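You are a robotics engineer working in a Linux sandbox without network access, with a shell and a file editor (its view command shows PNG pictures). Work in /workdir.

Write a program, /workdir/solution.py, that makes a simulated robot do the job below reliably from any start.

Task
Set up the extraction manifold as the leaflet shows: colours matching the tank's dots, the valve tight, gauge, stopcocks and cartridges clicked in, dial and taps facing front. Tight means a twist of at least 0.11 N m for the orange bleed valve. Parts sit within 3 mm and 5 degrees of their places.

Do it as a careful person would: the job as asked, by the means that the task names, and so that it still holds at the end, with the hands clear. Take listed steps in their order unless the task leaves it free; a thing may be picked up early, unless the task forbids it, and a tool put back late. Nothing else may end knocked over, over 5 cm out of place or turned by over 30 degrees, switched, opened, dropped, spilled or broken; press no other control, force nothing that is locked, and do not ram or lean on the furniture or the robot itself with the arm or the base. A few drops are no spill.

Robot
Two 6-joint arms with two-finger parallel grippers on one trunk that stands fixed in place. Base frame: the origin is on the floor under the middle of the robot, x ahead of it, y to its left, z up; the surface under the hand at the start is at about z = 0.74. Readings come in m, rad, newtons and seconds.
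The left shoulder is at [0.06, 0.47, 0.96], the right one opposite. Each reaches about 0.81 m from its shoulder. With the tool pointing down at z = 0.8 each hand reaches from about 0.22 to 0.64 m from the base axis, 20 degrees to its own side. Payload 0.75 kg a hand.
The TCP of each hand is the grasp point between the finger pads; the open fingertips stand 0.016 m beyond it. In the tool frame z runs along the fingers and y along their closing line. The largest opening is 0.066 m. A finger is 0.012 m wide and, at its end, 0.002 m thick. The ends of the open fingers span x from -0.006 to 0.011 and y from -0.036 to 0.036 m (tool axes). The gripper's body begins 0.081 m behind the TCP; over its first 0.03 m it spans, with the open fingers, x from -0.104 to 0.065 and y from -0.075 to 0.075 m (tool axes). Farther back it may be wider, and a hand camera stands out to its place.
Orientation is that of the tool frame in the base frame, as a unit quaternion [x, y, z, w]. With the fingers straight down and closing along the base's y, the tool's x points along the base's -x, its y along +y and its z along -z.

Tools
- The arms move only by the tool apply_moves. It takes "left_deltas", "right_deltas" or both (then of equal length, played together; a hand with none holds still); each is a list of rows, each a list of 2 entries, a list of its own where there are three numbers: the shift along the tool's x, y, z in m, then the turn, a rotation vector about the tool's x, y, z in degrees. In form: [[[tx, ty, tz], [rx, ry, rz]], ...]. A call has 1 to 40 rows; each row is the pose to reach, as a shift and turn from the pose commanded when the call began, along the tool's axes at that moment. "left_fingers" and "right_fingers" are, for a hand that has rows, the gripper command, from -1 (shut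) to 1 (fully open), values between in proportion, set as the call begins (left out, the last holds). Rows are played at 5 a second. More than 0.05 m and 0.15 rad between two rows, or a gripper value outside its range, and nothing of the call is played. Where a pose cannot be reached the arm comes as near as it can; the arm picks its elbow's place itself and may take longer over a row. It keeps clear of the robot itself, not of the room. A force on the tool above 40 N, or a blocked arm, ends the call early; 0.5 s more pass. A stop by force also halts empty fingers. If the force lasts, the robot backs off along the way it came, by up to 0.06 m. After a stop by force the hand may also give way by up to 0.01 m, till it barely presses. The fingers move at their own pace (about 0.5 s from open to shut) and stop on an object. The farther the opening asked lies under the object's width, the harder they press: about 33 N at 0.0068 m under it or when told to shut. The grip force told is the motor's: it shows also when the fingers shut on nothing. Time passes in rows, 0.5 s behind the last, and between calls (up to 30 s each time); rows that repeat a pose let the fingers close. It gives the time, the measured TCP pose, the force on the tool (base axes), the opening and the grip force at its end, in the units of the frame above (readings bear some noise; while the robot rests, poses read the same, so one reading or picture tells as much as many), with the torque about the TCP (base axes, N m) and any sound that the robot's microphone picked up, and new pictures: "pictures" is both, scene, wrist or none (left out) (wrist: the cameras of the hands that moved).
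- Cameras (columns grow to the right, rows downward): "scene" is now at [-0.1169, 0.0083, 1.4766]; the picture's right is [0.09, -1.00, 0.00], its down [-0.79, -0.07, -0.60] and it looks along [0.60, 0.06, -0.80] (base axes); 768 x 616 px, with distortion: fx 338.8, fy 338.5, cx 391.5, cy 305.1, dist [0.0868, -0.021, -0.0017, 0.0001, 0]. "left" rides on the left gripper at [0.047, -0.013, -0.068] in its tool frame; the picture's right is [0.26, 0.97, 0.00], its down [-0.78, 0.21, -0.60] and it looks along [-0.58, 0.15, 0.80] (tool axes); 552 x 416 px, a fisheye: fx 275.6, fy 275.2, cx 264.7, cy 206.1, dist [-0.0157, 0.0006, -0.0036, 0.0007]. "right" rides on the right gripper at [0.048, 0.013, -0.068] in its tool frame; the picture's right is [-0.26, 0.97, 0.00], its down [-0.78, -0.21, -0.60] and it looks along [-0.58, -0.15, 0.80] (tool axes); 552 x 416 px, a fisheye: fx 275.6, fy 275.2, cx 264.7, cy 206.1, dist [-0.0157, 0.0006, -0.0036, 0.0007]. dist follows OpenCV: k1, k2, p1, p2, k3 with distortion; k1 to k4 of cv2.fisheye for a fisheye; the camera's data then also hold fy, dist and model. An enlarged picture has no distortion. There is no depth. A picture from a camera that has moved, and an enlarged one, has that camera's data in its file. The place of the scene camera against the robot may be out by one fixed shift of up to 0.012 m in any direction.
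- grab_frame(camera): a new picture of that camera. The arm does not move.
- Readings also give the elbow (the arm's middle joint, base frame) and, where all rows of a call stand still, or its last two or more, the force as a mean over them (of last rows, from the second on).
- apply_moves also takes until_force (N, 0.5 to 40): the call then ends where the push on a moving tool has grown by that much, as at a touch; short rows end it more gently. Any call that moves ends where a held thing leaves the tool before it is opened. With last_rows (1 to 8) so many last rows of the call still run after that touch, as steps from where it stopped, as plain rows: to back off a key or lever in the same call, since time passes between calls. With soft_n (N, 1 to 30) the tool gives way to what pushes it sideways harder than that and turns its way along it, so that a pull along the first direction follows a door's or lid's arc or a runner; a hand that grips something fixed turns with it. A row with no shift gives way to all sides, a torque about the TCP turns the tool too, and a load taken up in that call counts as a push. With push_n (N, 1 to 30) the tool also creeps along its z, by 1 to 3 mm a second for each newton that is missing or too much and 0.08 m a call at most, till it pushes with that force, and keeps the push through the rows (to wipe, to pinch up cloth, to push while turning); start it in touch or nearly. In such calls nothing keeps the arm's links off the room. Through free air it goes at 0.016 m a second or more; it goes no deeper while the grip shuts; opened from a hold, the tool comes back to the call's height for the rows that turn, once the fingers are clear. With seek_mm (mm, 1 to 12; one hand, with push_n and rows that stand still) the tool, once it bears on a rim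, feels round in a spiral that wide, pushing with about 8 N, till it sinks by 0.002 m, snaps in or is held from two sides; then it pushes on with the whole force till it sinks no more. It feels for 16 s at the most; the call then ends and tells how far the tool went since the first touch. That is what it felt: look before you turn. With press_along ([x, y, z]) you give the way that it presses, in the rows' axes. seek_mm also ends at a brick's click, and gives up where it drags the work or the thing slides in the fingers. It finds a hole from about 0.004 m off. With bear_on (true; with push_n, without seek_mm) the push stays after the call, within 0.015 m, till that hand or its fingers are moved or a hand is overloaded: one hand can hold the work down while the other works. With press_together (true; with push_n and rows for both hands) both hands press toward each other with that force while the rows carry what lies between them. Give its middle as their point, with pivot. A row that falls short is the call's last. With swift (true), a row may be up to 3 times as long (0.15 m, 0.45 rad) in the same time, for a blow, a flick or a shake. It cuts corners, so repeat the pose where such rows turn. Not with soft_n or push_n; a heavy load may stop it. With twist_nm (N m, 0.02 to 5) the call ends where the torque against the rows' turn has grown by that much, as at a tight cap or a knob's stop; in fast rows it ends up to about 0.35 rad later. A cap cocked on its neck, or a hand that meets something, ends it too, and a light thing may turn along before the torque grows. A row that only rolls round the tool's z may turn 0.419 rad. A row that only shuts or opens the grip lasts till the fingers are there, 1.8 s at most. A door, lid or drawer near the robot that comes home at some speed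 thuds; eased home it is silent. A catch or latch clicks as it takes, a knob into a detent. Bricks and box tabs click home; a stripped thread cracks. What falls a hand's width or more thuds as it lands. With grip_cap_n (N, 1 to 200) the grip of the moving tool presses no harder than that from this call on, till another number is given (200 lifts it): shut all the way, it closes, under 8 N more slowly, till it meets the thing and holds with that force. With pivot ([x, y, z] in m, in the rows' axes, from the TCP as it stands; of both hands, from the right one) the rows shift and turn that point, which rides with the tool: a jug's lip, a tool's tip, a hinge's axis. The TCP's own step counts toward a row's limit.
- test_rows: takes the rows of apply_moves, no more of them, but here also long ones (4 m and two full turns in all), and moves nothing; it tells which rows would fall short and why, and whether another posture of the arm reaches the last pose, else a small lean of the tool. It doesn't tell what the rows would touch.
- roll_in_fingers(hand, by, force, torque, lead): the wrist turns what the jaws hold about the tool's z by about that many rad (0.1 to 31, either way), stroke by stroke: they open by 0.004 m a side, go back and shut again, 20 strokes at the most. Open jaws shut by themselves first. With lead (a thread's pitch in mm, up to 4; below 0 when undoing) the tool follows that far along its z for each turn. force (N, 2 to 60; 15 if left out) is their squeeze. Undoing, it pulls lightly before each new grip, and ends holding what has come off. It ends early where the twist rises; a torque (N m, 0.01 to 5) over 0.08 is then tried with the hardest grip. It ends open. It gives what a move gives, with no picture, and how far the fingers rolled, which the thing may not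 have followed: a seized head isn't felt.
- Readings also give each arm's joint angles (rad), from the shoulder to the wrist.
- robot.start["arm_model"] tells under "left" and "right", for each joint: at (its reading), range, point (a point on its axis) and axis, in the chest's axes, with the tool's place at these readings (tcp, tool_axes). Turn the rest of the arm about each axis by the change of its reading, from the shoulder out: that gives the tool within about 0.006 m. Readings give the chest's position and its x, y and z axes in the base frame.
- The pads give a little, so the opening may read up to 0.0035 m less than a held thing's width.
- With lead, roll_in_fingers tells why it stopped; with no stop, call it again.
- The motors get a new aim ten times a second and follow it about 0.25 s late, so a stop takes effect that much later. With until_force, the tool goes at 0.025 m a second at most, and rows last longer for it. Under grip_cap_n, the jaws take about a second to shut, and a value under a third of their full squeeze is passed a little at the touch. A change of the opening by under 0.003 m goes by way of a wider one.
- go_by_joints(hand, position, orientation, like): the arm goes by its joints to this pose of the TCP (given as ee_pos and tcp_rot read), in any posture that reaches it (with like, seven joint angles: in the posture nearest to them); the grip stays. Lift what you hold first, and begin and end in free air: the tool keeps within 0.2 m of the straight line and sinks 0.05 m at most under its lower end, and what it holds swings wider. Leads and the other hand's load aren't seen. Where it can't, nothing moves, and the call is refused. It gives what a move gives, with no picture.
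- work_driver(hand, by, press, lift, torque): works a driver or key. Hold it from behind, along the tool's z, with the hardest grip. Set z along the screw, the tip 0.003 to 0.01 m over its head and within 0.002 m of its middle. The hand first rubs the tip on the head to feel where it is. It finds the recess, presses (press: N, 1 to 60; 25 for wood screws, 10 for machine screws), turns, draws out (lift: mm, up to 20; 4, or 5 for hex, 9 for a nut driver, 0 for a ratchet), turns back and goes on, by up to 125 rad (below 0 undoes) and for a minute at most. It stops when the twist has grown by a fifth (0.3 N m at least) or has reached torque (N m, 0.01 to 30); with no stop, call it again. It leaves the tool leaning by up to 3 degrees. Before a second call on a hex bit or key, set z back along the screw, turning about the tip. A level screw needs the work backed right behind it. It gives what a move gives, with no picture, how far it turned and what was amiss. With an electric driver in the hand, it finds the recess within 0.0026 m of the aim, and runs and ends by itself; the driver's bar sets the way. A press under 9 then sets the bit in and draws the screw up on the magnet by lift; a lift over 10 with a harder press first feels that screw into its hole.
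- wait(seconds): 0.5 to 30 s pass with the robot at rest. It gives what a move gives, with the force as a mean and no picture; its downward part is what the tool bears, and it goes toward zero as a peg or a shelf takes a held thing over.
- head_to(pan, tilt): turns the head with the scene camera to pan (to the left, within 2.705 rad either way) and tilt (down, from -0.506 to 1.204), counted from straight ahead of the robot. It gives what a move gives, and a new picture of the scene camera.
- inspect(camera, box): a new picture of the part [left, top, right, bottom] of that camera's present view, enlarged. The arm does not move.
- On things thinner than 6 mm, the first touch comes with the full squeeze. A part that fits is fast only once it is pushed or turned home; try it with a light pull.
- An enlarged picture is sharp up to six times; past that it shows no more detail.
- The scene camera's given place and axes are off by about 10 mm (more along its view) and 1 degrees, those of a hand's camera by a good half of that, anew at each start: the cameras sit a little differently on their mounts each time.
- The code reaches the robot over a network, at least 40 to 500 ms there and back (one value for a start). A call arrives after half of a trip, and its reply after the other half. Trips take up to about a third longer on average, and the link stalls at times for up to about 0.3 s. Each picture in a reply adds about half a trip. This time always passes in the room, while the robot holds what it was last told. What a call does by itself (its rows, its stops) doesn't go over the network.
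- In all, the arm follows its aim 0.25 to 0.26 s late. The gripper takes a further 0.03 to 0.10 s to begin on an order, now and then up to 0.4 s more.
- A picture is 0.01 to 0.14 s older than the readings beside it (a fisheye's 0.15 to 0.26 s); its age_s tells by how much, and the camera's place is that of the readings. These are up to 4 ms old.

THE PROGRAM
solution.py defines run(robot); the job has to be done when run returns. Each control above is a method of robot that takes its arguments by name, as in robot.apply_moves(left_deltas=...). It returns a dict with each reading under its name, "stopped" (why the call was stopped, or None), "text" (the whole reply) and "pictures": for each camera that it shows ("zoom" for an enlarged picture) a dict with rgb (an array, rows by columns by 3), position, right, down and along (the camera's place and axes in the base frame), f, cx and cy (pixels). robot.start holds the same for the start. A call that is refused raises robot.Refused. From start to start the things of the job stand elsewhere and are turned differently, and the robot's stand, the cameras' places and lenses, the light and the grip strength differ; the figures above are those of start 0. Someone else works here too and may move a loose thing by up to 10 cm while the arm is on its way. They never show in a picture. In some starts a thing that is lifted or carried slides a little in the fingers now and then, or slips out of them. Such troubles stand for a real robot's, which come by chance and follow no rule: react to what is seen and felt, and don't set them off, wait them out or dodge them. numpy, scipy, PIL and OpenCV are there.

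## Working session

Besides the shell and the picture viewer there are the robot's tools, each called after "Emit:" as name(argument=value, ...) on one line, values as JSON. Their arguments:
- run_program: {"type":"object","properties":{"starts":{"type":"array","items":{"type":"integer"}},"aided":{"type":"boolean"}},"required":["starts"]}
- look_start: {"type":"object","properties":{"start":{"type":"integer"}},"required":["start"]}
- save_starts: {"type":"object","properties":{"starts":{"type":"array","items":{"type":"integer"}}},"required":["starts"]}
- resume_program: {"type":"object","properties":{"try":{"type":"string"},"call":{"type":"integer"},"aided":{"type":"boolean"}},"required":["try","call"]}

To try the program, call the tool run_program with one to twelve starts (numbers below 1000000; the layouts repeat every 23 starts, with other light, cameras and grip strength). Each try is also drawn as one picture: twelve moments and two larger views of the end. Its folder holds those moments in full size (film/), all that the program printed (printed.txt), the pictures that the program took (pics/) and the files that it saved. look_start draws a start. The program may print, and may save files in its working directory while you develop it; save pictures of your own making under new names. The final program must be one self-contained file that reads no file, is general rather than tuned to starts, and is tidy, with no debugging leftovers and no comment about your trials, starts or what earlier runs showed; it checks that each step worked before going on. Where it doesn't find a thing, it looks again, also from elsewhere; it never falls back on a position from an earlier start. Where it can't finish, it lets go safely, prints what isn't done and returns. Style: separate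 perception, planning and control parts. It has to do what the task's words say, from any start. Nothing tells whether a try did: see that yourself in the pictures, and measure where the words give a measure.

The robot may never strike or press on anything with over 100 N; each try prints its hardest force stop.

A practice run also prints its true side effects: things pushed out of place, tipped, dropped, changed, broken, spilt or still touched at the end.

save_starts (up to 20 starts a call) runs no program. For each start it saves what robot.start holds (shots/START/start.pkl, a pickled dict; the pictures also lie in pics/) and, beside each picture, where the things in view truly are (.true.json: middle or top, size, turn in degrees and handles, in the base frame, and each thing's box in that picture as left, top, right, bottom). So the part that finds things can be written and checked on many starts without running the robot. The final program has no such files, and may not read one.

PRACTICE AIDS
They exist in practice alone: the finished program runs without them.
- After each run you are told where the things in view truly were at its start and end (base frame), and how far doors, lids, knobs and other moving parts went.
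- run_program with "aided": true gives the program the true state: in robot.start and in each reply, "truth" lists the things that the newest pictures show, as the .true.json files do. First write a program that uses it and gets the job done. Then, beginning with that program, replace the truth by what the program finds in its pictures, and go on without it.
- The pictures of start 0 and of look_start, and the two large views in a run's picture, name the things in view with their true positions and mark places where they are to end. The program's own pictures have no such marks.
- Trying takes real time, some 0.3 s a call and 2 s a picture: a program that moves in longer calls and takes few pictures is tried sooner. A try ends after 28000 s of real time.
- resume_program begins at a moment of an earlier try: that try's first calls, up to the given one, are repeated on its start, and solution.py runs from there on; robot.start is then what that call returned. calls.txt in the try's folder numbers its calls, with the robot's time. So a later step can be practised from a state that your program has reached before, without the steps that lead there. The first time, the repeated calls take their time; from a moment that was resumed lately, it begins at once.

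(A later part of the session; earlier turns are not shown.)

View /tmp/m.png

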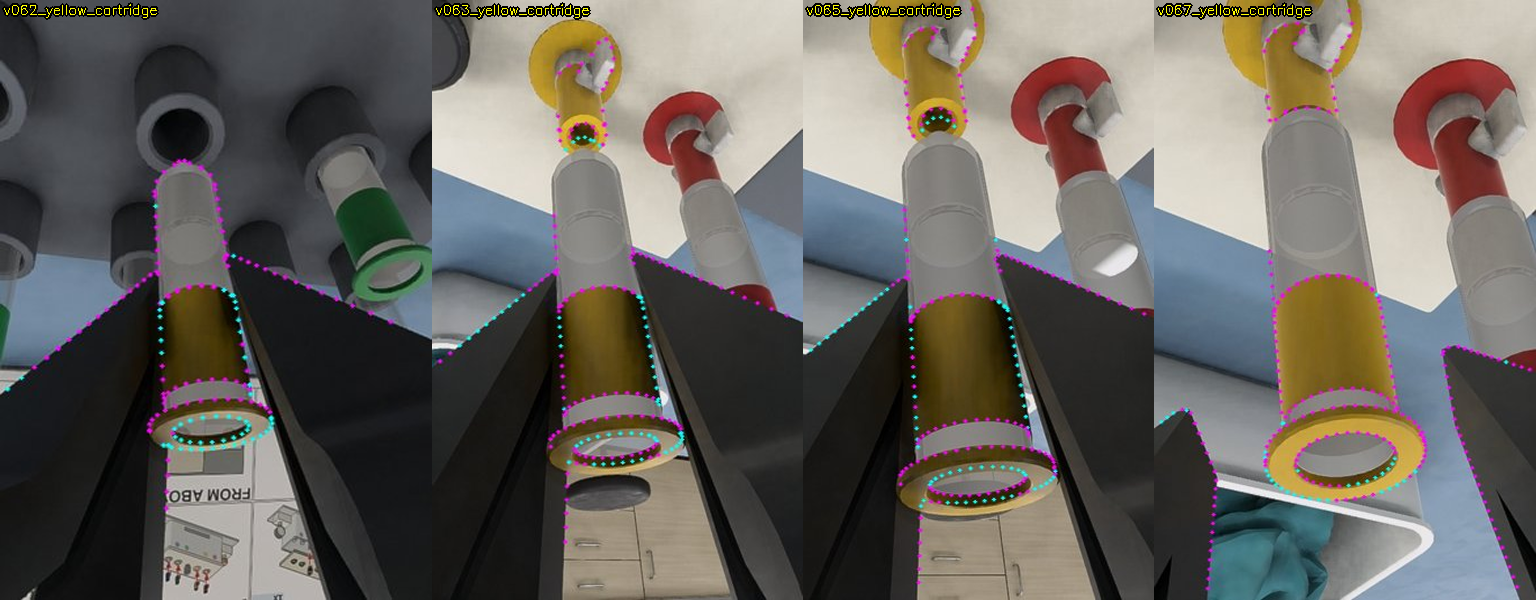

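```bash
cd /workdir; sed -n '1,/^class Frame/p' dev/src/d_fit.py; sed -n '/^class View/,/^class Edges/p' dev/src/d_fit.py; cat dev/src/d_search.py; sed -n 1,22p dev/src/b_solid.py; grep -n "def \|^class " dev/src/b_solid.py; sed -n '/^class Frame/,/^class View/p' dev/src/d_fit.py | grep -A1 "def \|^class "| grep -v '^--' | cut -c1-170;  sed -n '/PLAN call .* lid/,/SEATED.*lid/p' runs/041_start3/log.txt | cut -c1-170 | grep -v ' s [a-z]* [0-9]*/' | head -30
```

```text
# ======================================================================================
# Perception: fitting shapes to pictures
# ======================================================================================


def ramp(value, low, high):
    return np.clip((value - low) / (high - low), 0, 1)


def paint_scores(rgb):
    """How much each pixel (0 to 1) looks like each paint; the paint is the last index."""
    hsv = cv2.cvtColor(np.ascontiguousarray(rgb, np.float32), cv2.COLOR_RGB2HSV)
    hue, sat, val = hsv[..., 0], hsv[..., 1], hsv[..., 2]

    def hue_near(middle, sure, possible):
        return ramp(np.abs((hue - middle + 180) % 360 - 180), possible, sure)

    lit = ramp(val, 0.10, 0.18)
    out = np.empty(hue.shape + PAINTS.shape, np.float32)
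    out[..., UNKNOWN] = out[..., HOLE] = out[..., GLASS] = 1
    out[..., RED] = hue_near(356, 11, 19) * ramp(sat, 0.3, 0.5) * lit
    out[..., ORANGE] = hue_near(21, 8, 15) * ramp(sat, 0.35, 0.55) * lit
    out[..., LIT_ORANGE] = hue_near(21, 10, 17) * ramp(sat, 0.15, 0.3) * lit
    out[..., YELLOW] = hue_near(46, 9, 16) * ramp(sat, 0.3, 0.5) * lit
    out[..., BRASS] = hue_near(42, 13, 22) * ramp(sat, 0.3, 0.5) * ramp(val, 0.06, 0.14)
    out[..., GREEN] = hue_near(135, 20, 33) * ramp(sat, 0.25, 0.45) * lit
    out[..., BLUE] = hue_near(225, 10, 17) * ramp(sat, 0.25, 0.55) * lit
    out[..., WHITE] = ramp(sat, 0.32, 0.2) * ramp(val, 0.35, 0.6)
    out[..., BLACK] = out[..., ROBOT] = ramp(val, 0.42, 0.24) * ramp(sat * val, 0.14, 0.07)
    out[..., GREY] = ramp(sat, 0.32, 0.2) * ramp(val, 0.68, 0.55) * ramp(val, 0.08, 0.16)
    out[..., MINT] = np.maximum(hue_near(140, 40, 65) * ramp(sat, 0.4, 0.28), ramp(sat, 0.2, 0.1)) * ramp(val, 0.35, 0.5)
    out[..., TABLE] = hue_near(209, 14, 25) * ramp(sat, 0.12, 0.22) * ramp(sat, 0.68, 0.55)
    return out


def spread(shift, turn):
    """A pose's covariance from the deviations of its shift (mm) and its turn (degrees), each one number or three."""
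    return np.diag(np.r_[np.broadcast_to(shift, 3) * MM, np.broadcast_to(turn, 3) * DEG] ** 2)


class Frame:
class View:
    """An enlarged picture (these have no distortion) and the frame of the camera that took it."""

    TABLE_COLOUR = np.array([0.44, 0.53, 0.62])

    def __init__(self, picture, camera, balance=1.0):
        self.image = (picture['rgb'] * (balance / 255)).astype(np.float32)
        self.f, self.centre = picture['f'], np.array([picture['cx'], picture['cy']]) - 0.5
        self.size = np.array(self.image.shape[1::-1])
        self.camera = camera
        self._blurred, self._scores = {}, {}

    def crop(self, points, margin):
        """Keep only what lies within the margin round the points."""
        pixels = self.project(points)
        pad = 20 + self.f * margin / np.linalg.norm(points - self.camera.world[:3, 3], axis=1).min()
        low = np.clip(pixels.min(0) - pad, 0, self.size - 16).astype(int)
        high = np.clip(pixels.max(0) + pad, low + 16, self.size).astype(int)
        self.image, self.centre, self.size = self.image[low[1]:high[1], low[0]:high[0]].copy(), self.centre - low, high - low
        return self

    def project(self, points):
        p = apply(inv(self.camera.world), points)
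        return self.centre + self.f * p[..., :2] / np.maximum(p[..., 2:], 1e-6)

    def rays(self, pixels):
        p = (np.asarray(pixels, float) - self.centre) / self.f
        return unit(np.concatenate([p, np.ones(p.shape[:-1] + (1,))], -1)) @ self.camera.world[:3, :3].T

    def at_height(self, pixels, z):
        eye, rays = self.camera.world[:3, 3], self.rays(pixels)
        return eye + rays * (z - eye[2]) / rays[..., 2:]

    def holds(self, pixels, margin=0):
        return ((pixels >= margin) & (pixels <= self.size - 1 - margin)).all(-1)

    def colours(self, pixels, blur):
        blur = round(blur * 2) / 2
        if blur not in self._blurred:
            self._blurred[blur] = cv2.GaussianBlur(self.image, (0, 0), max(blur, 0.6))
        if pixels is None:
            return self._blurred[blur]
        return cv2.remap(self._blurred[blur], pixels.astype(np.float32), None, cv2.INTER_LINEAR,
                         borderMode=cv2.BORDER_REPLICATE)

    def balance(self, things):
        """The gain for each channel that gives the table its known colour."""
        pixels = np.mgrid[:self.size[0]:8, :self.size[1]:8].reshape(2, -1).T
        x, y, _ = self.at_height(pixels, TABLE_TOP).T
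        pixels = pixels[(self.cast(things, pixels)[1] == TABLE) & (x > 0.3) & (x < 0.8) & (np.abs(y) < 0.5)]
        rgb = self.image[pixels[:, 1], pixels[:, 0]]
        if len(rgb) < 200:
            return np.ones(3)
        blueness = rgb[:, 2] - rgb[:, 0]
        return np.clip(self.TABLE_COLOUR / np.median(rgb[blueness >= np.median(blueness)], axis=0), 0.6, 1.6)

    def paints_within(self, radius):
        """Coarse maps of where each paint is near, followed by maps of where something else is near."""
        cell = max(1, round(radius / 2))
        fine = max(1, min(cell, 2))
        if fine not in self._scores:
            self._scores[fine] = paint_scores(cv2.resize(self.colours(None, 0.6), None, fx=1 / fine, fy=1 / fine,
                                                         interpolation=cv2.INTER_AREA))
        scores = np.dstack([self._scores[fine], 1 - self._scores[fine]])
        scores = cv2.dilate(scores, np.ones((math.ceil(cell / fine),) * 2, np.uint8))
        scores = cv2.resize(scores, None, fx=fine / cell, fy=fine / cell, interpolation=cv2.INTER_NEAREST_EXACT)
        scores = cv2.GaussianBlur(cv2.dilate(scores, np.ones((3, 3), np.uint8)), (3, 3), 0)
        return cell, np.pad(scores, ((1, 1), (1, 1), (0, 0)), constant_values=0.2)

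    def cast(self, things, pixels):
        """Distance, paint and index of the thing that each pixel should show."""
        eye, rays = self.camera.world[:3, 3], self.rays(pixels)
        depth, paint, owner = np.full(len(rays), np.inf), np.full(len(rays), UNKNOWN), np.full(len(rays), -1)
        for k, thing in enumerate(things):
            T = inv(thing.world)
            own_eye, own_rays = apply(T, eye), rays @ T[:3, :3].T
            way = thing.shape.middle - own_eye
            near = np.flatnonzero(way @ way - np.maximum(own_rays @ way, 0) ** 2 < thing.shape.reach ** 2)
            if len(near):
                t, p = thing.shape.cast(own_eye, own_rays[near])
                front = t < depth[near]
                near = near[front]
                depth[near], paint[near], owner[near] = t[front], p[front], k
        return depth, paint, owner


class Edges:


class Chart:
    """A view cut into cells: how much better each paint would explain a cell than the known things do."""

    def __init__(self, view, things, cell):
        self.view = view
        self.size = np.maximum(view.size // cell, 1).astype(int)
        self.cell = view.size / self.size
        self.grid = self.pixels(np.mgrid[:self.size[1], :self.size[0]][::-1].transpose(1, 2, 0))
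        self.rays = view.rays(self.grid)
        depth, paint, _ = view.cast(things, self.grid.reshape(-1, 2))
        self.depth, paint = depth.reshape(self.size[::-1]), paint.reshape(self.size[::-1])
        rgb = cv2.resize(view.image, tuple(2 * self.size if cell > 2.5 else self.size), interpolation=cv2.INTER_AREA)
        scores, light = paint_scores(rgb), rgb.max(2) + 0.01
        glare = scores[..., WHITE] * ramp(light, 0.45, 0.55) * ramp((rgb[..., 2] - rgb[..., 0]) / light, 0.07, 0.15)
        scores[..., TABLE] = np.maximum(scores[..., TABLE], glare) * ramp(light, 0.24, 0.33)
        scores[..., WHITE] -= glare
        expected = (paint[..., None] == PAINTS).astype(np.uint8)
        board = paint == GREY
        if board.sum() > 50:
            shade = light / np.median(cv2.resize(light, tuple(self.size))[board])
            bright, dark = ramp(shade, 1.1, 1.28), ramp(shade, 0.88, 0.68)
            scores[..., WHITE] = np.maximum(scores[..., WHITE], bright * scores[..., GREY])
            scores[..., BLACK] = np.maximum(0.3 * scores[..., BLACK], dark * np.maximum(scores[..., BLACK], scores[..., GREY]))
            scores[..., GREY] *= 1 - 0.9 * np.maximum(bright, dark)
            holders = view.camera.world[2, 3] + self.rays[..., 2] * self.depth > TABLE_TOP + BOARD + MM
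            expected[board & holders, BLACK] = 1
        scores[..., VAGUE] = 1 - scores[..., RED:ORANGE + 1].max(2, keepdims=True)
        self.scores = cv2.resize(scores, tuple(self.size), interpolation=cv2.INTER_AREA)
        explained = np.einsum('yxp,yxp->yx', self.scores, cv2.dilate(expected, np.ones((3, 3), np.uint8)))
        rim = np.ones((2 * math.ceil(0.02 * view.f / self.cell[0]) + 1,) * 2, np.uint8)
        explained += self.scores[..., ROBOT] * cv2.dilate(expected[..., ROBOT], rim)
        self.gains = (self.scores.transpose(2, 0, 1) - np.minimum(explained, 1)) * np.isfinite(self.depth)
        self.gains[BRASS] = np.maximum(self.gains[BRASS], self.scores[..., BLACK] - 1)

    def pixels(self, cells):
        return (cells + 0.5) * self.cell - 0.5

    def span(self, length, point):
        """How many cells a length covers at a point."""
        return length * self.view.f / self.cell[0] / norm(point - self.view.camera.world[:3, 3])

    def table(self):
        """The pose and the half sides of the table as far as it is seen."""
        blue = cv2.morphologyEx((self.scores[..., TABLE] > 0.6).astype(np.uint8), cv2.MORPH_OPEN, np.ones((3, 3), np.uint8))
        outline = max(cv2.findContours(blue, cv2.RETR_EXTERNAL, cv2.CHAIN_APPROX_SIMPLE)[0], key=cv2.contourArea)
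        points = self.view.at_height(self.pixels(outline[:, 0]), TABLE_TOP)
        middle, sides, turn = cv2.minAreaRect((points[:, :2] / MM).astype(np.float32))
        return pose(np.r_[np.multiply(middle, MM), TABLE_TOP], rot_z(turn * DEG)), np.divide(sides, 2)

    def spots(self, thing, allowed):
        """Pixels round which much of the thing's main paint is unexplained, the best first."""
        gain = np.maximum(self.gains[thing.paint], 0) * (self.rays[..., 2] < -0.2)
        some = gain > 0.05
        floor = self.view.at_height(self.grid[some], TABLE_TOP + thing.shape.middle[2])
        inside = allowed(floor)
        if not inside.any():
            return []
        gain[some] *= inside
        reach = self.span(thing.shape.reach, np.median(floor[inside], axis=0))
        heat, found = cv2.GaussianBlur(gain, (0, 0), max(0.25 * reach, 0.7)), []
        least = max(0.05, 0.15 * heat.max())
        while len(found) < 10 and heat.max() > least:
            cell = cv2.minMaxLoc(heat)[3]
            cv2.circle(heat, cell, math.ceil(0.8 * reach), 0, -1)
            found.append(self.pixels(np.array(cell)))
        return found

    def rate(self, thing, place, slide=0.0):
        """How much a thing at this place, or slid by so much, explains: in all, as a share of itself; and the place."""
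        camera, shape, middle = self.view.camera.world, thing.shape, apply(place, thing.shape.middle)
        if (middle - camera[:3, 3]) @ camera[:3, 2] < 0.02:
            return 0.0, 0.0, place
        halo, steps = (math.ceil(self.span(length, middle)) for length in (2 * MM + 0.04 * shape.reach, slide))
        pixels = self.view.project(np.vstack([middle, apply(place, shape.hull)]))
        low = np.clip(np.floor(pixels.min(0) / self.cell) - halo - 1, 0, self.size).astype(int)
        high = np.clip(np.ceil(pixels.max(0) / self.cell) + halo + 1, 0, self.size).astype(int)
        if (high - low < 3).any():
            return 0.0, 0.0, place
        window = np.s_[low[1]:high[1], low[0]:high[0]]
        depth, paint = shape.cast(apply(inv(place), camera[:3, 3]), self.rays[window].reshape(-1, 3) @ place[:3, :3])
        depth, paint = depth.reshape(high[1] - low[1], -1), paint.reshape(high[1] - low[1], -1)
        body = np.isfinite(depth).astype(np.uint8)
        ring = cv2.dilate(body, np.ones((2 * halo + 3,) * 2, np.uint8)) - cv2.dilate(body, np.ones((3, 3), np.uint8))
        paint[(body == 0) | (paint == HOLE) | ((depth > self.depth[window] + 2 * MM) & (steps <= 2))] = UNKNOWN
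        first, last = np.maximum(low - steps, 0), np.minimum(high + steps, self.size)
        around = np.s_[first[1]:last[1], first[0]:last[0]]
        unhidden = self.depth[around] > norm(middle - camera[:3, 3]) - shape.reach
        total = -cv2.matchTemplate(np.maximum(self.gains[thing.paint][around], 0) * unhidden, ring.astype(np.float32), cv2.TM_CCORR)
        areas = np.bincount(paint.ravel(), minlength=len(PAINTS)) * (PAINTS != UNKNOWN)
        weights = np.where(np.isin(PAINTS, list(COLOURS)) & thing.bulky, 4.0, 1.0)
        for each in np.flatnonzero(areas):
            mask = (paint == each).astype(np.float32)
            total += weights[each] * cv2.matchTemplate(self.gains[each][around] * unhidden, mask, cv2.TM_CCORR)
        _, best, _, at = cv2.minMaxLoc(total)
        moved = self.view.at_height(pixels[0] + (first + at - low) * self.cell, middle[2]) - middle
        return best, best / (areas @ weights + 10), shifted(place, moved if steps else 0)

# ======================================================================================
# Shapes
# ======================================================================================

PAINTS = np.arange(16)
UNKNOWN, RED, YELLOW, GREEN, BLUE, ORANGE, LIT_ORANGE, BRASS, WHITE, BLACK, GREY, MINT, TABLE, HOLE, GLASS, ROBOT = PAINTS.tolist()
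COLOURS = {RED: 'red', YELLOW: 'yellow', GREEN: 'green', BLUE: 'blue'}
VAGUE = (UNKNOWN, HOLE)
NO_EDGES, TOP_EDGES, ALL_EDGES = range(3)


class Shape:
    """Six-sided blocks and round rods in a thing's own frame. They are entered in mm; glass is solid but unseen."""

    FACES = [(0, 1, 3, 2), (4, 6, 7, 5), (0, 4, 5, 1), (2, 3, 7, 6), (0, 2, 6, 4), (1, 5, 7, 3)]
    EDGES = [(i, i | b) for i in range(8) for b in (1, 2, 4) if not i & b]

    def __init__(self):
        self.blocks, self.rods = [], []

    def block(self, corners, paint, traced=ALL_EDGES):
13:class Shape:
19:    def __init__(self):
22:    def block(self, corners, paint, traced=ALL_EDGES):
26:    def box(self, x, y, z, paint, traced=ALL_EDGES):
29:    def rod(self, a, b, radius, paint, bore=0.0, traced=ALL_EDGES):
33:    def post(self, x, y, z, radius, paint, bore=0.0, traced=ALL_EDGES):
36:    def done(self):
57:    def skin(self, spacing):
59:        def shares(length):
74:    def heart(self, paint):
79:    def deck(self, points):
86:    def distance(self, points):
97:    def cast(self, eye, rays):
119:    def outline(self, eye, spacing):
144:    def _spread(counts):
class Frame:
    """A pose that rides on a parent. A thing is a frame with a shape."""
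    def __init__(self, local=None, parent=None, shape=None):
        self.state = np.eye(4) if local is None else local.copy()
    def local(self):
        return self.state
    def world(self):
        return self.local if self.parent is None else self.parent.world @ self.local
    def line(self):
        """This frame and all that it rides on."""
    def rides_on(self, other):
        return other in self.line()
    def nudge(self, step):
        self.state = nudged(self.state, step)
    def gain(self):
        """The frame's shift and turn, in its own axes, for each number of a nudge."""
class Joints(Frame):
    """The tool's pose by an arm's joint readings. What is unsure here are the readings' offsets."""
    def __init__(self, chain, parent):
        super().__init__(parent=parent)
    def local(self):
        q = self.angles + self.state
    def nudge(self, step):
        self.state = self.state + step
    def gain(self):
        return np.kron(np.eye(2), self.local[:3, :3].T) @ self.chain.jacobian(self.angles + self.state)
class Belief:
    """How unsure the frames are, all together: one covariance with six rows for each."""
    def __init__(self):
        self.frames, self.cov = [], np.zeros((0, 0))
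    def rows(self, frames):
        return np.array([6 * self.frames.index(f) + k for f in frames for k in range(6)], int)
    def doubt(self, frame, cov, keep=1.0):
        """Keep this share of what is known of the frame's error, and add a new one."""
    def _sway(self, carrier, place):
        """How a place that rides on the carrier moves, in its own axes, with each of the unsure numbers."""
    def between(self, frame, other, place):
        """The covariance of a place on the frame as seen from the other frame."""
    def attach(self, frame, parent):
        """Let the frame ride on another parent from now on, without moving it."""
    def learn(self, frames, step, cov):
        """These frames were nudged by the step and are now as sure as cov says; let the others follow."""
    def observe(self, frame, other, place, wanted, noise):
        """Learn that a place on the frame lies as wanted, seen from the other frame, within the noise."""
class View:
PLAN call 65 lid left final h 36 lean 55 pick 55@-59 put 55@-59 gap 7.0  0.0s
  v10 ok 1/1 l lid 84/147 f62 s2.2 [-0.5 -0.9  0.5 -0.1  0.1  0.3] err [ 2.6 16.2 -1.1] tilt 0/0 yaw 1/1.6
  v11 ok 1/3 l lid 55/115 f67 s2.1 [1.2 0.4 0.6 0.2 0.3 0.8] err [ 2.2 15.6 -1.5] tilt 1/2 yaw 0/2.0 alt 0.55 0.59 0.57
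  v12 ok 1/1 l+s lid 69/118,91/145 tank 85/13,78/142 f83 s2.0 [-0.  -0.4  0.1 -0.8 -0.4 -1.4] err [ 6.7 14.9 -1.3] tilt 0/0 yaw -2/-1.1
  v14 ok 1/1 l+s lid 61/133,91/142 tank 71/24,96/68 f78 s0.9 [-0.1 -0.  -0.1  0.1  0.  -0. ] err [ 6.4 15.3 -1.7] tilt 1/1 yaw 0/0.6
  hover call 93 [-0.2  0.6 10.7 -0.  -0.3 -0.2] inhand [-0.1 -0.2  0.8 -0.8 -0.  -0.7] w 21.5 calls 19
  lower 8.9 calls 1 off [ 1.5 -1.4]
MISHAP call 94 lid it did not go down | place < place < step
   call 97 apply_moves ['stopped in row 5 (left hand): the force on the tool passed its limit at 40 N (the readings are from after the stop); the commanded pose is now th
MISHAP in recover 97 stopped in row 5 (left hand): the force on the tool passed its limit at 40 N (the readings are from after the stop); the commanded pose is now the me
SURVEY call 120 tank [ 0.492 -0.074  0.74 ] lost [] lying ['lid']
PLAN call 120 lid left final h 35 lean 54 pick 9@1 put 54@-59 held  0.0s
  v34 ok 1/1 l+s lid 68/120,88/146 tank 63/30,50/216 f100 s1.2 [ 0.5 -0.8 -0.1 -1.6 -0.9 -0.7] err [ 6.7 15.7 -1.4] tilt 2/2 yaw 0/0.1
  v36 ok 1/1 l+s lid 62/130,88/146 tank 50/32,87/119 f82 s1.1 [-0.1 -0.  -0.1  0.1  0.  -0. ] err [ 6.8 15.8 -1.5] tilt 0/0 yaw 0/0.7
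  hover call 135 [ 0.1 -0.2 11.  -0.1 -0.1 -0.1] inhand [ 0.4 -0.8 -0.2 -1.5 -0.9 -0.7] w 21.5 calls 15
  lower -0.6 calls 4 off [-0.1 -0.4]
  v38 ok 1/1 l+s lid 77/149,88/163 tank 72/39,95/75 f82 s1.2 [ 0.  -0.2  0.4  0.2  0.   0.1] err [ 6.6 15.4 -0.6] tilt 0/0 yaw 0/0.8
SEATED call 144 t 165 real 271 lid misfit 0.8 -0.2 0.0 0.1 [0.485, -0.091, 0.868] -90.0 0
```

```bash
cd /workdir; grep -h "pop" runs/040_*/log.txt | grep -v "go_by\|^   C"; ls runs/033_start5/view*.pkl | wc -l; cat dev/tp; cat dev/t_plan.py; sed -n 1,18p dev/src/a_geom.py; cat dev/lib.py | head -40
```

```text
210
#!/bin/bash
cd /workdir; export OPENBLAS_NUM_THREADS=1
python dev/t_plan.py $1 > /tmp/a.txt 2>&1 & python dev/t_plan.py $2 > /tmp/b.txt 2>&1; wait; cat /tmp/a.txt /tmp/b.txt | tr -d '\n' | sed 's/layout/\nlayout/g; s/   / ; /g'
"""Offline: plan the whole job on the saved worlds, assuming each leg works."""
import sys; sys.path.insert(0,'/workdir/dev')
from fake import *
import fake
TANK={0:(.485,.06),1:(.535,-.09),3:(.485,-.09),6:(.485,.06)}
for arg in sys.argv[1:]:
    k,*xy=arg.split(','); k=int(k)
    w=pickle.load(open('/workdir/mosaics/world%d.pkl'%k,'rb')); kinds=make_kinds()
    for (kk,c),p in w.parts.items(): p.kind=kinds[kk]; p.shape=p.kind.shape(c)
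    truth=json.load(open(glob.glob('/workdir/shots/%d/pics/*scene*.true.json'%k)[0])); truth=truth if isinstance(truth,list) else truth['things']
    off=np.mean([np.array(t['centre'])-part_of(w,t['name']).middle() for t in truth if 'collection' in t['name']],0)*[1,1,0]
    if xy: off=np.r_[np.array(xy,float)-w.tank.world[:2,3],0]
    for t in [w.tank,w.tray,w.mat,*w.parts.values()]: t.state=shifted(t.state,off)
    pl=Planner(w); print('layout',k,w.tank.world[:2,3].round(3)); t0=time.process_time()
    for name in Job.ORDER:
        line=[]
        for p in pl.order(w.of_kind(name)):
            s=p.name.split()[0][0] if p.colour else ''
            for _ in range(5):
                l=pl.leg(p)
                if l is None: s+=' NONE'; break
                a=w.arms[l.side]; e=lambda T,r:min(a.angles_for(T)[2],a.angles_for(shifted(T,EZ*r))[2]); T=l.target@l.grasp
                s+=' %s%.0f/%.1f/%.1f'%(l.side[0].upper(),angle_between(T[:3,2],-EZ)/DEG,e(p.world@l.grasp,.04),e(T,p.kind.rise if l.final else .04))+('v%.0f'%(l.drop/MM) if l.drop else ''); p.state=l.target
                if l.final: break
            p.state=w.seat(p); p.seated=True; line.append(s)
        print('  ',name[:5],' |'.join(line),flush=True)
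    print('   %.0fs'%(time.process_time()-t0))
"""Sets up the extraction manifold as its leaflet shows.

The parts of this file: geometry, shapes, perception, planning, control, and the job itself.
Lengths are in metres and angles in radians; a pose is a 4 x 4 matrix.
"""
import dataclasses
import itertools
import math

import cv2
import numpy as np
from scipy.spatial.transform import Rotation

cv2.setNumThreads(1)

# ======================================================================================
# Geometry
# ======================================================================================
import glob,os,sys,pickle,time,json
_src=''.join(open(f).read() for f in sorted(glob.glob('/workdir/dev/src/*.py')))
_fn='/tmp/_lib_%d.py'%(__import__('zlib').crc32(_src.encode())); os.path.exists(_fn) or open(_fn,'w').write(_src)
exec(compile(_src,_fn,'exec'))
sys.path.insert(0,'/workdir/dev')
from mont import mont
np.set_printoptions(suppress=True,linewidth=170,precision=4)
def campose(p): return pose(p['position'],Rotation.from_matrix(np.array([p['right'],p['down'],p['along']]).T).as_matrix())
def rpose(r,s): return pose(r[s+'_ee_pos'],Rotation.from_quat(r[s+'_tcp_rot']).as_matrix())
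def d6(v): return np.r_[v[:3]/MM,v[3:]/DEG].round(2)
def draw(view,targets,things,fit=None,s=1,spacing=5):
    im=np.ascontiguousarray((view.image[:,:,::-1]*255).clip(0,255).astype(np.uint8))
    if s!=1: im=cv2.resize(im,None,fx=s,fy=s,interpolation=cv2.INTER_CUBIC)
    e=None
    if fit is not None:
        for x in fit.edges:
            if x.view is view: e=x
    if e is None: e=Edges(view,targets,things,spacing); ok=np.ones(len(e),bool)
    else: ok=e.matched
    px=e.pixels
    if len(e): 
        for k,t in enumerate(e.targets):
            m=e.owner==k; px[m]=view.project(apply(t.world,e.own[m]))
    for p,o in zip(px,ok):
        cv2.circle(im,tuple((((p+0.5)*s-0.5)*16).round().astype(int)),18,(255,0,255) if o else (255,255,0),-1,cv2.LINE_AA,4)
    return im
```

```bash
cd /workdir; wc -l dev/src/*.py dev/x4.py; cat dev/src/h_hand.py
```

```text
   181 dev/src/a_geom.py
   148 dev/src/b_solid.py
   218 dev/src/c_things.py
   418 dev/src/d_fit.py
    98 dev/src/d_search.py
    72 dev/src/e1_arm.py
    35 dev/src/e2_eyes.py
   167 dev/src/f_world.py
   165 dev/src/f_zfind.py
   296 dev/src/g_plan.py
   181 dev/src/h_hand.py
   426 dev/src/i_job.py
   143 dev/x4.py
  2548 total


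# ======================================================================================
# Control
# ======================================================================================


class Mishap(Exception):
    """A step did not work."""


class Link:
    """Passes calls to the robot and keeps the arms' readings up to date."""

    def __init__(self, robot):
        self.robot, self.arms, self.moved = robot, [], False

    def call(self, name, **arguments):
        try:
            reply = getattr(self.robot, name)(**arguments)
        except self.robot.Refused as refusal:
            raise Mishap(f'the robot refused: {refusal}') from None
        for arm in self.arms:
            if f'{arm.side}_ee_pos' in reply:
                arm.read(reply)
        self.moved = name not in ('wait', 'inspect')
        return reply

    def picture(self, camera, box):
        """A picture is older than the readings, so the robot rests before it is taken."""
        if self.moved:
            self.call('wait', seconds=0.5)
        return self.call('inspect', camera=camera, box=box)['pictures']['zoom']


class Hand:
    """Moves one arm.

    A joint follows its command only once that leads it by enough to overcome weight and friction. The lead is learnt,
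    and a pose is met exactly by a last stroke in which every joint turns.
    """

    ROW_SHIFT, ROW_TURN = 0.04, 0.13
    LEAST = np.array([6, 8, 9, 11, 12, 10]) * 1e-3
    SCATTER = spread(0.25, 0.13)
    UNSURE = np.diag(np.tile([1.0, 3.5, 2.5, 1.5, 2.0, 1.0], 2) * 1e-3) ** 2

    def __init__(self, link, arm):
        self.link, self.arm, self.side, self.chain = link, arm, arm.side, arm.chain
        self.command, self.exact = arm.angles.copy(), False
        self.learnt, self.doubt = np.zeros(12), self.UNSURE.copy()
        self.habit = np.ones(6)

    def lead(self, q, way):
        """By how much the commands must lead joints that arrive at these angles turning this way (-1, 0 or 1 each)."""
        points, _, tool = self.chain.links(q)
        lever = math.hypot(*(0.3 * points[2] + 0.5 * points[3] + 0.2 * tool[:3, 3] - points[1])[:2])
        weight = 1e-3 * np.array([0, -3 - 45 * lever, -7, 0, -1, 0]) + self.learnt[:6]
        friction = 1e-3 * np.array([2.6, 3 + 40 * lever, 8, 3.5, 4, 3]) + self.learnt[6:]
        return weight + way * friction

    def way_to(self, q):
        return np.sign(q - self.arm.angles) * (np.abs(q - self.arm.angles) > self.LEAST / 4)

    def stroke(self, q, free=True):
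        """A short move to these joint readings. The lead is learnt from it if it is through free air."""
        before, way = self.arm.angles, self.way_to(q)
        command = q + self.lead(q, way)
        T = self.chain.forward(command)
        reply = self.link.call('go_by_joints', hand=self.side, position=T[:3, 3].tolist(),
                               orientation=Rotation.from_matrix(T[:3, :3]).as_quat().tolist(),
                               like=np.insert(command, 2, 0.0).tolist())
        self.command, self.exact = command, True
        self.heed(reply)
        turned = way * (self.arm.angles - before) > self.LEAST / 2
        if free and turned.any() and np.abs(q - self.arm.angles).max() < 0.04:
            slope = np.hstack([np.eye(6), np.diag(way)])[turned]
            back = np.linalg.inv(self.chain.jacobian(q))[turned]
            noise = back @ self.SCATTER @ back.T
            gain = self.doubt @ slope.T @ np.linalg.inv(slope @ self.doubt @ slope.T + noise)
            self.learnt += gain @ (q - self.arm.angles)[turned]
            self.doubt += 0.002 * self.UNSURE - gain @ slope @ self.doubt
        return reply

    def run_up(self, goal, start):
        """The start, moved so that every joint turns well on the way to the goal, but the tool strays as little as can be."""
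        need = goal - start
        ways = np.array(list(itertools.product(*[[np.sign(n)] if abs(n) > least else [-1, 1] for n, least in zip(need, self.LEAST)])))
        turns = ways * np.maximum(ways * need, 1.5 * self.LEAST)
        stray = np.linalg.norm((turns - need) @ self.chain.jacobian(goal)[:3].T, axis=1)
        best = np.argmin(stray + 0.7 * MM * (ways != self.habit).sum(1))
        self.habit = ways[best]
        return goal - turns[best]

    def angles_for(self, T):
        q = self.arm.angles_for(T)
        if np.min(self.chain.room(q)) < 0.005:
            raise Mishap('it is out of reach')
        return q

    def arrive(self, T, back):
        """Bring the tool exactly to a pose nearby, by a run-up that begins so far back."""
        goal = self.angles_for(T)
        self.stroke(self.run_up(goal, self.angles_for(shifted(T, back))))
        self.stroke(goal)

    def play(self, commands, **options):
        """One call through these joint commands."""
        origin = self.chain.forward(self.command)
        steps = [step_between(origin, self.chain.forward(q)) for q in commands]
        rows = [[step[:3].tolist(), (step[3:] / DEG).tolist()] for step in steps]
        reply = self.link.call('apply_moves', **{f'{self.side}_deltas': rows}, **options)
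        self.command = commands[-1].copy()
        self.heed(reply, 'push_n' in options)
        return reply

    def heed(self, reply, pressing=False):
        """After a stop the robot holds where it is. Only a pressing hand is meant to be stopped."""
        if reply['stopped'] or pressing:
            self.command, self.exact = self.arm.angles.copy(), False
            if not pressing:
                raise Mishap(reply['stopped'])

    def rows_through(self, aims, pace=1.0):
        """Joint commands, one for each row, that go through the aims."""
        commands = [self.command]
        for aim in aims:
            count = 1
            while True:
                rows = np.linspace(commands[-1], aim, count + 1)
                poses = [self.chain.forward(row) for row in rows]
                size = max(max(norm(s[:3]) / self.ROW_SHIFT, norm(s[3:]) / self.ROW_TURN)
                           for s in map(step_between, poses, poses[1:])) / pace
                if size <= 1:
                    break
                count = max(count + 1, math.ceil(count * size))
            commands += list(rows[1:])
        return commands[1:]

    def follow(self, path, pace=1.0, rest=0, **options):
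        """Take the joint readings through the path."""
        aims, q = [], self.arm.angles
        for goal in path:
            way = np.sign(goal - q) * (np.abs(goal - q) > self.LEAST / 4)
            if not aims and np.abs(q + self.lead(q, way) - self.command).max() > 0.015:
                aims.append(q + self.lead(q, 0.7 * way))
            aims.append(goal + self.lead(goal, way))
            q = goal
        travel = min(1.0, norm(q - self.arm.angles) / 1.5)
        self.doubt = (1 - travel) * self.doubt + travel * self.UNSURE / 2
        commands = self.rows_through(aims, pace)
        commands += commands[-1:] * rest
        for k in range(0, len(commands), 30):
            reply = self.play(commands[k:k + 30], **options)
        return reply

    def line(self, T, spacing=12 * MM):
        """Joint angles along the straight way from the tool's pose to this one."""
        here = self.arm.tool.world
        step = step_between(here, T)
        count = max(1, math.ceil(max(norm(step[:3]) / spacing, norm(step[3:]) / 0.1)))
        return self.angles_for(np.array([nudged(here, step * k / count) for k in range(1, count + 1)]))

    def shift(self, way, **options):
        """Move the tool in a straight line, as far of the way as it reaches."""
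        for share in (1, 0.7, 0.4, 0.2):
            T = shifted(self.arm.tool.world, share * way)
            if self.chain.room(self.arm.angles_for(T)) > 0.01:
                return self.follow(self.line(T), **options)
        return None

    def press(self, force, **options):
        """Let the robot creep straight down until it presses with the force."""
        along = -self.arm.tool.world[2, :3]
        return self.play([self.command] * 3, push_n=force, press_along=along.tolist(), **options)

    def fingers(self, opening):
        return {f'{self.side}_fingers': float(np.clip(2 * opening / WIDEST - 1, -1, 1))}

    def grip(self, opening, **options):
        return self.play([self.command] * 3, **self.fingers(opening), **options)
```

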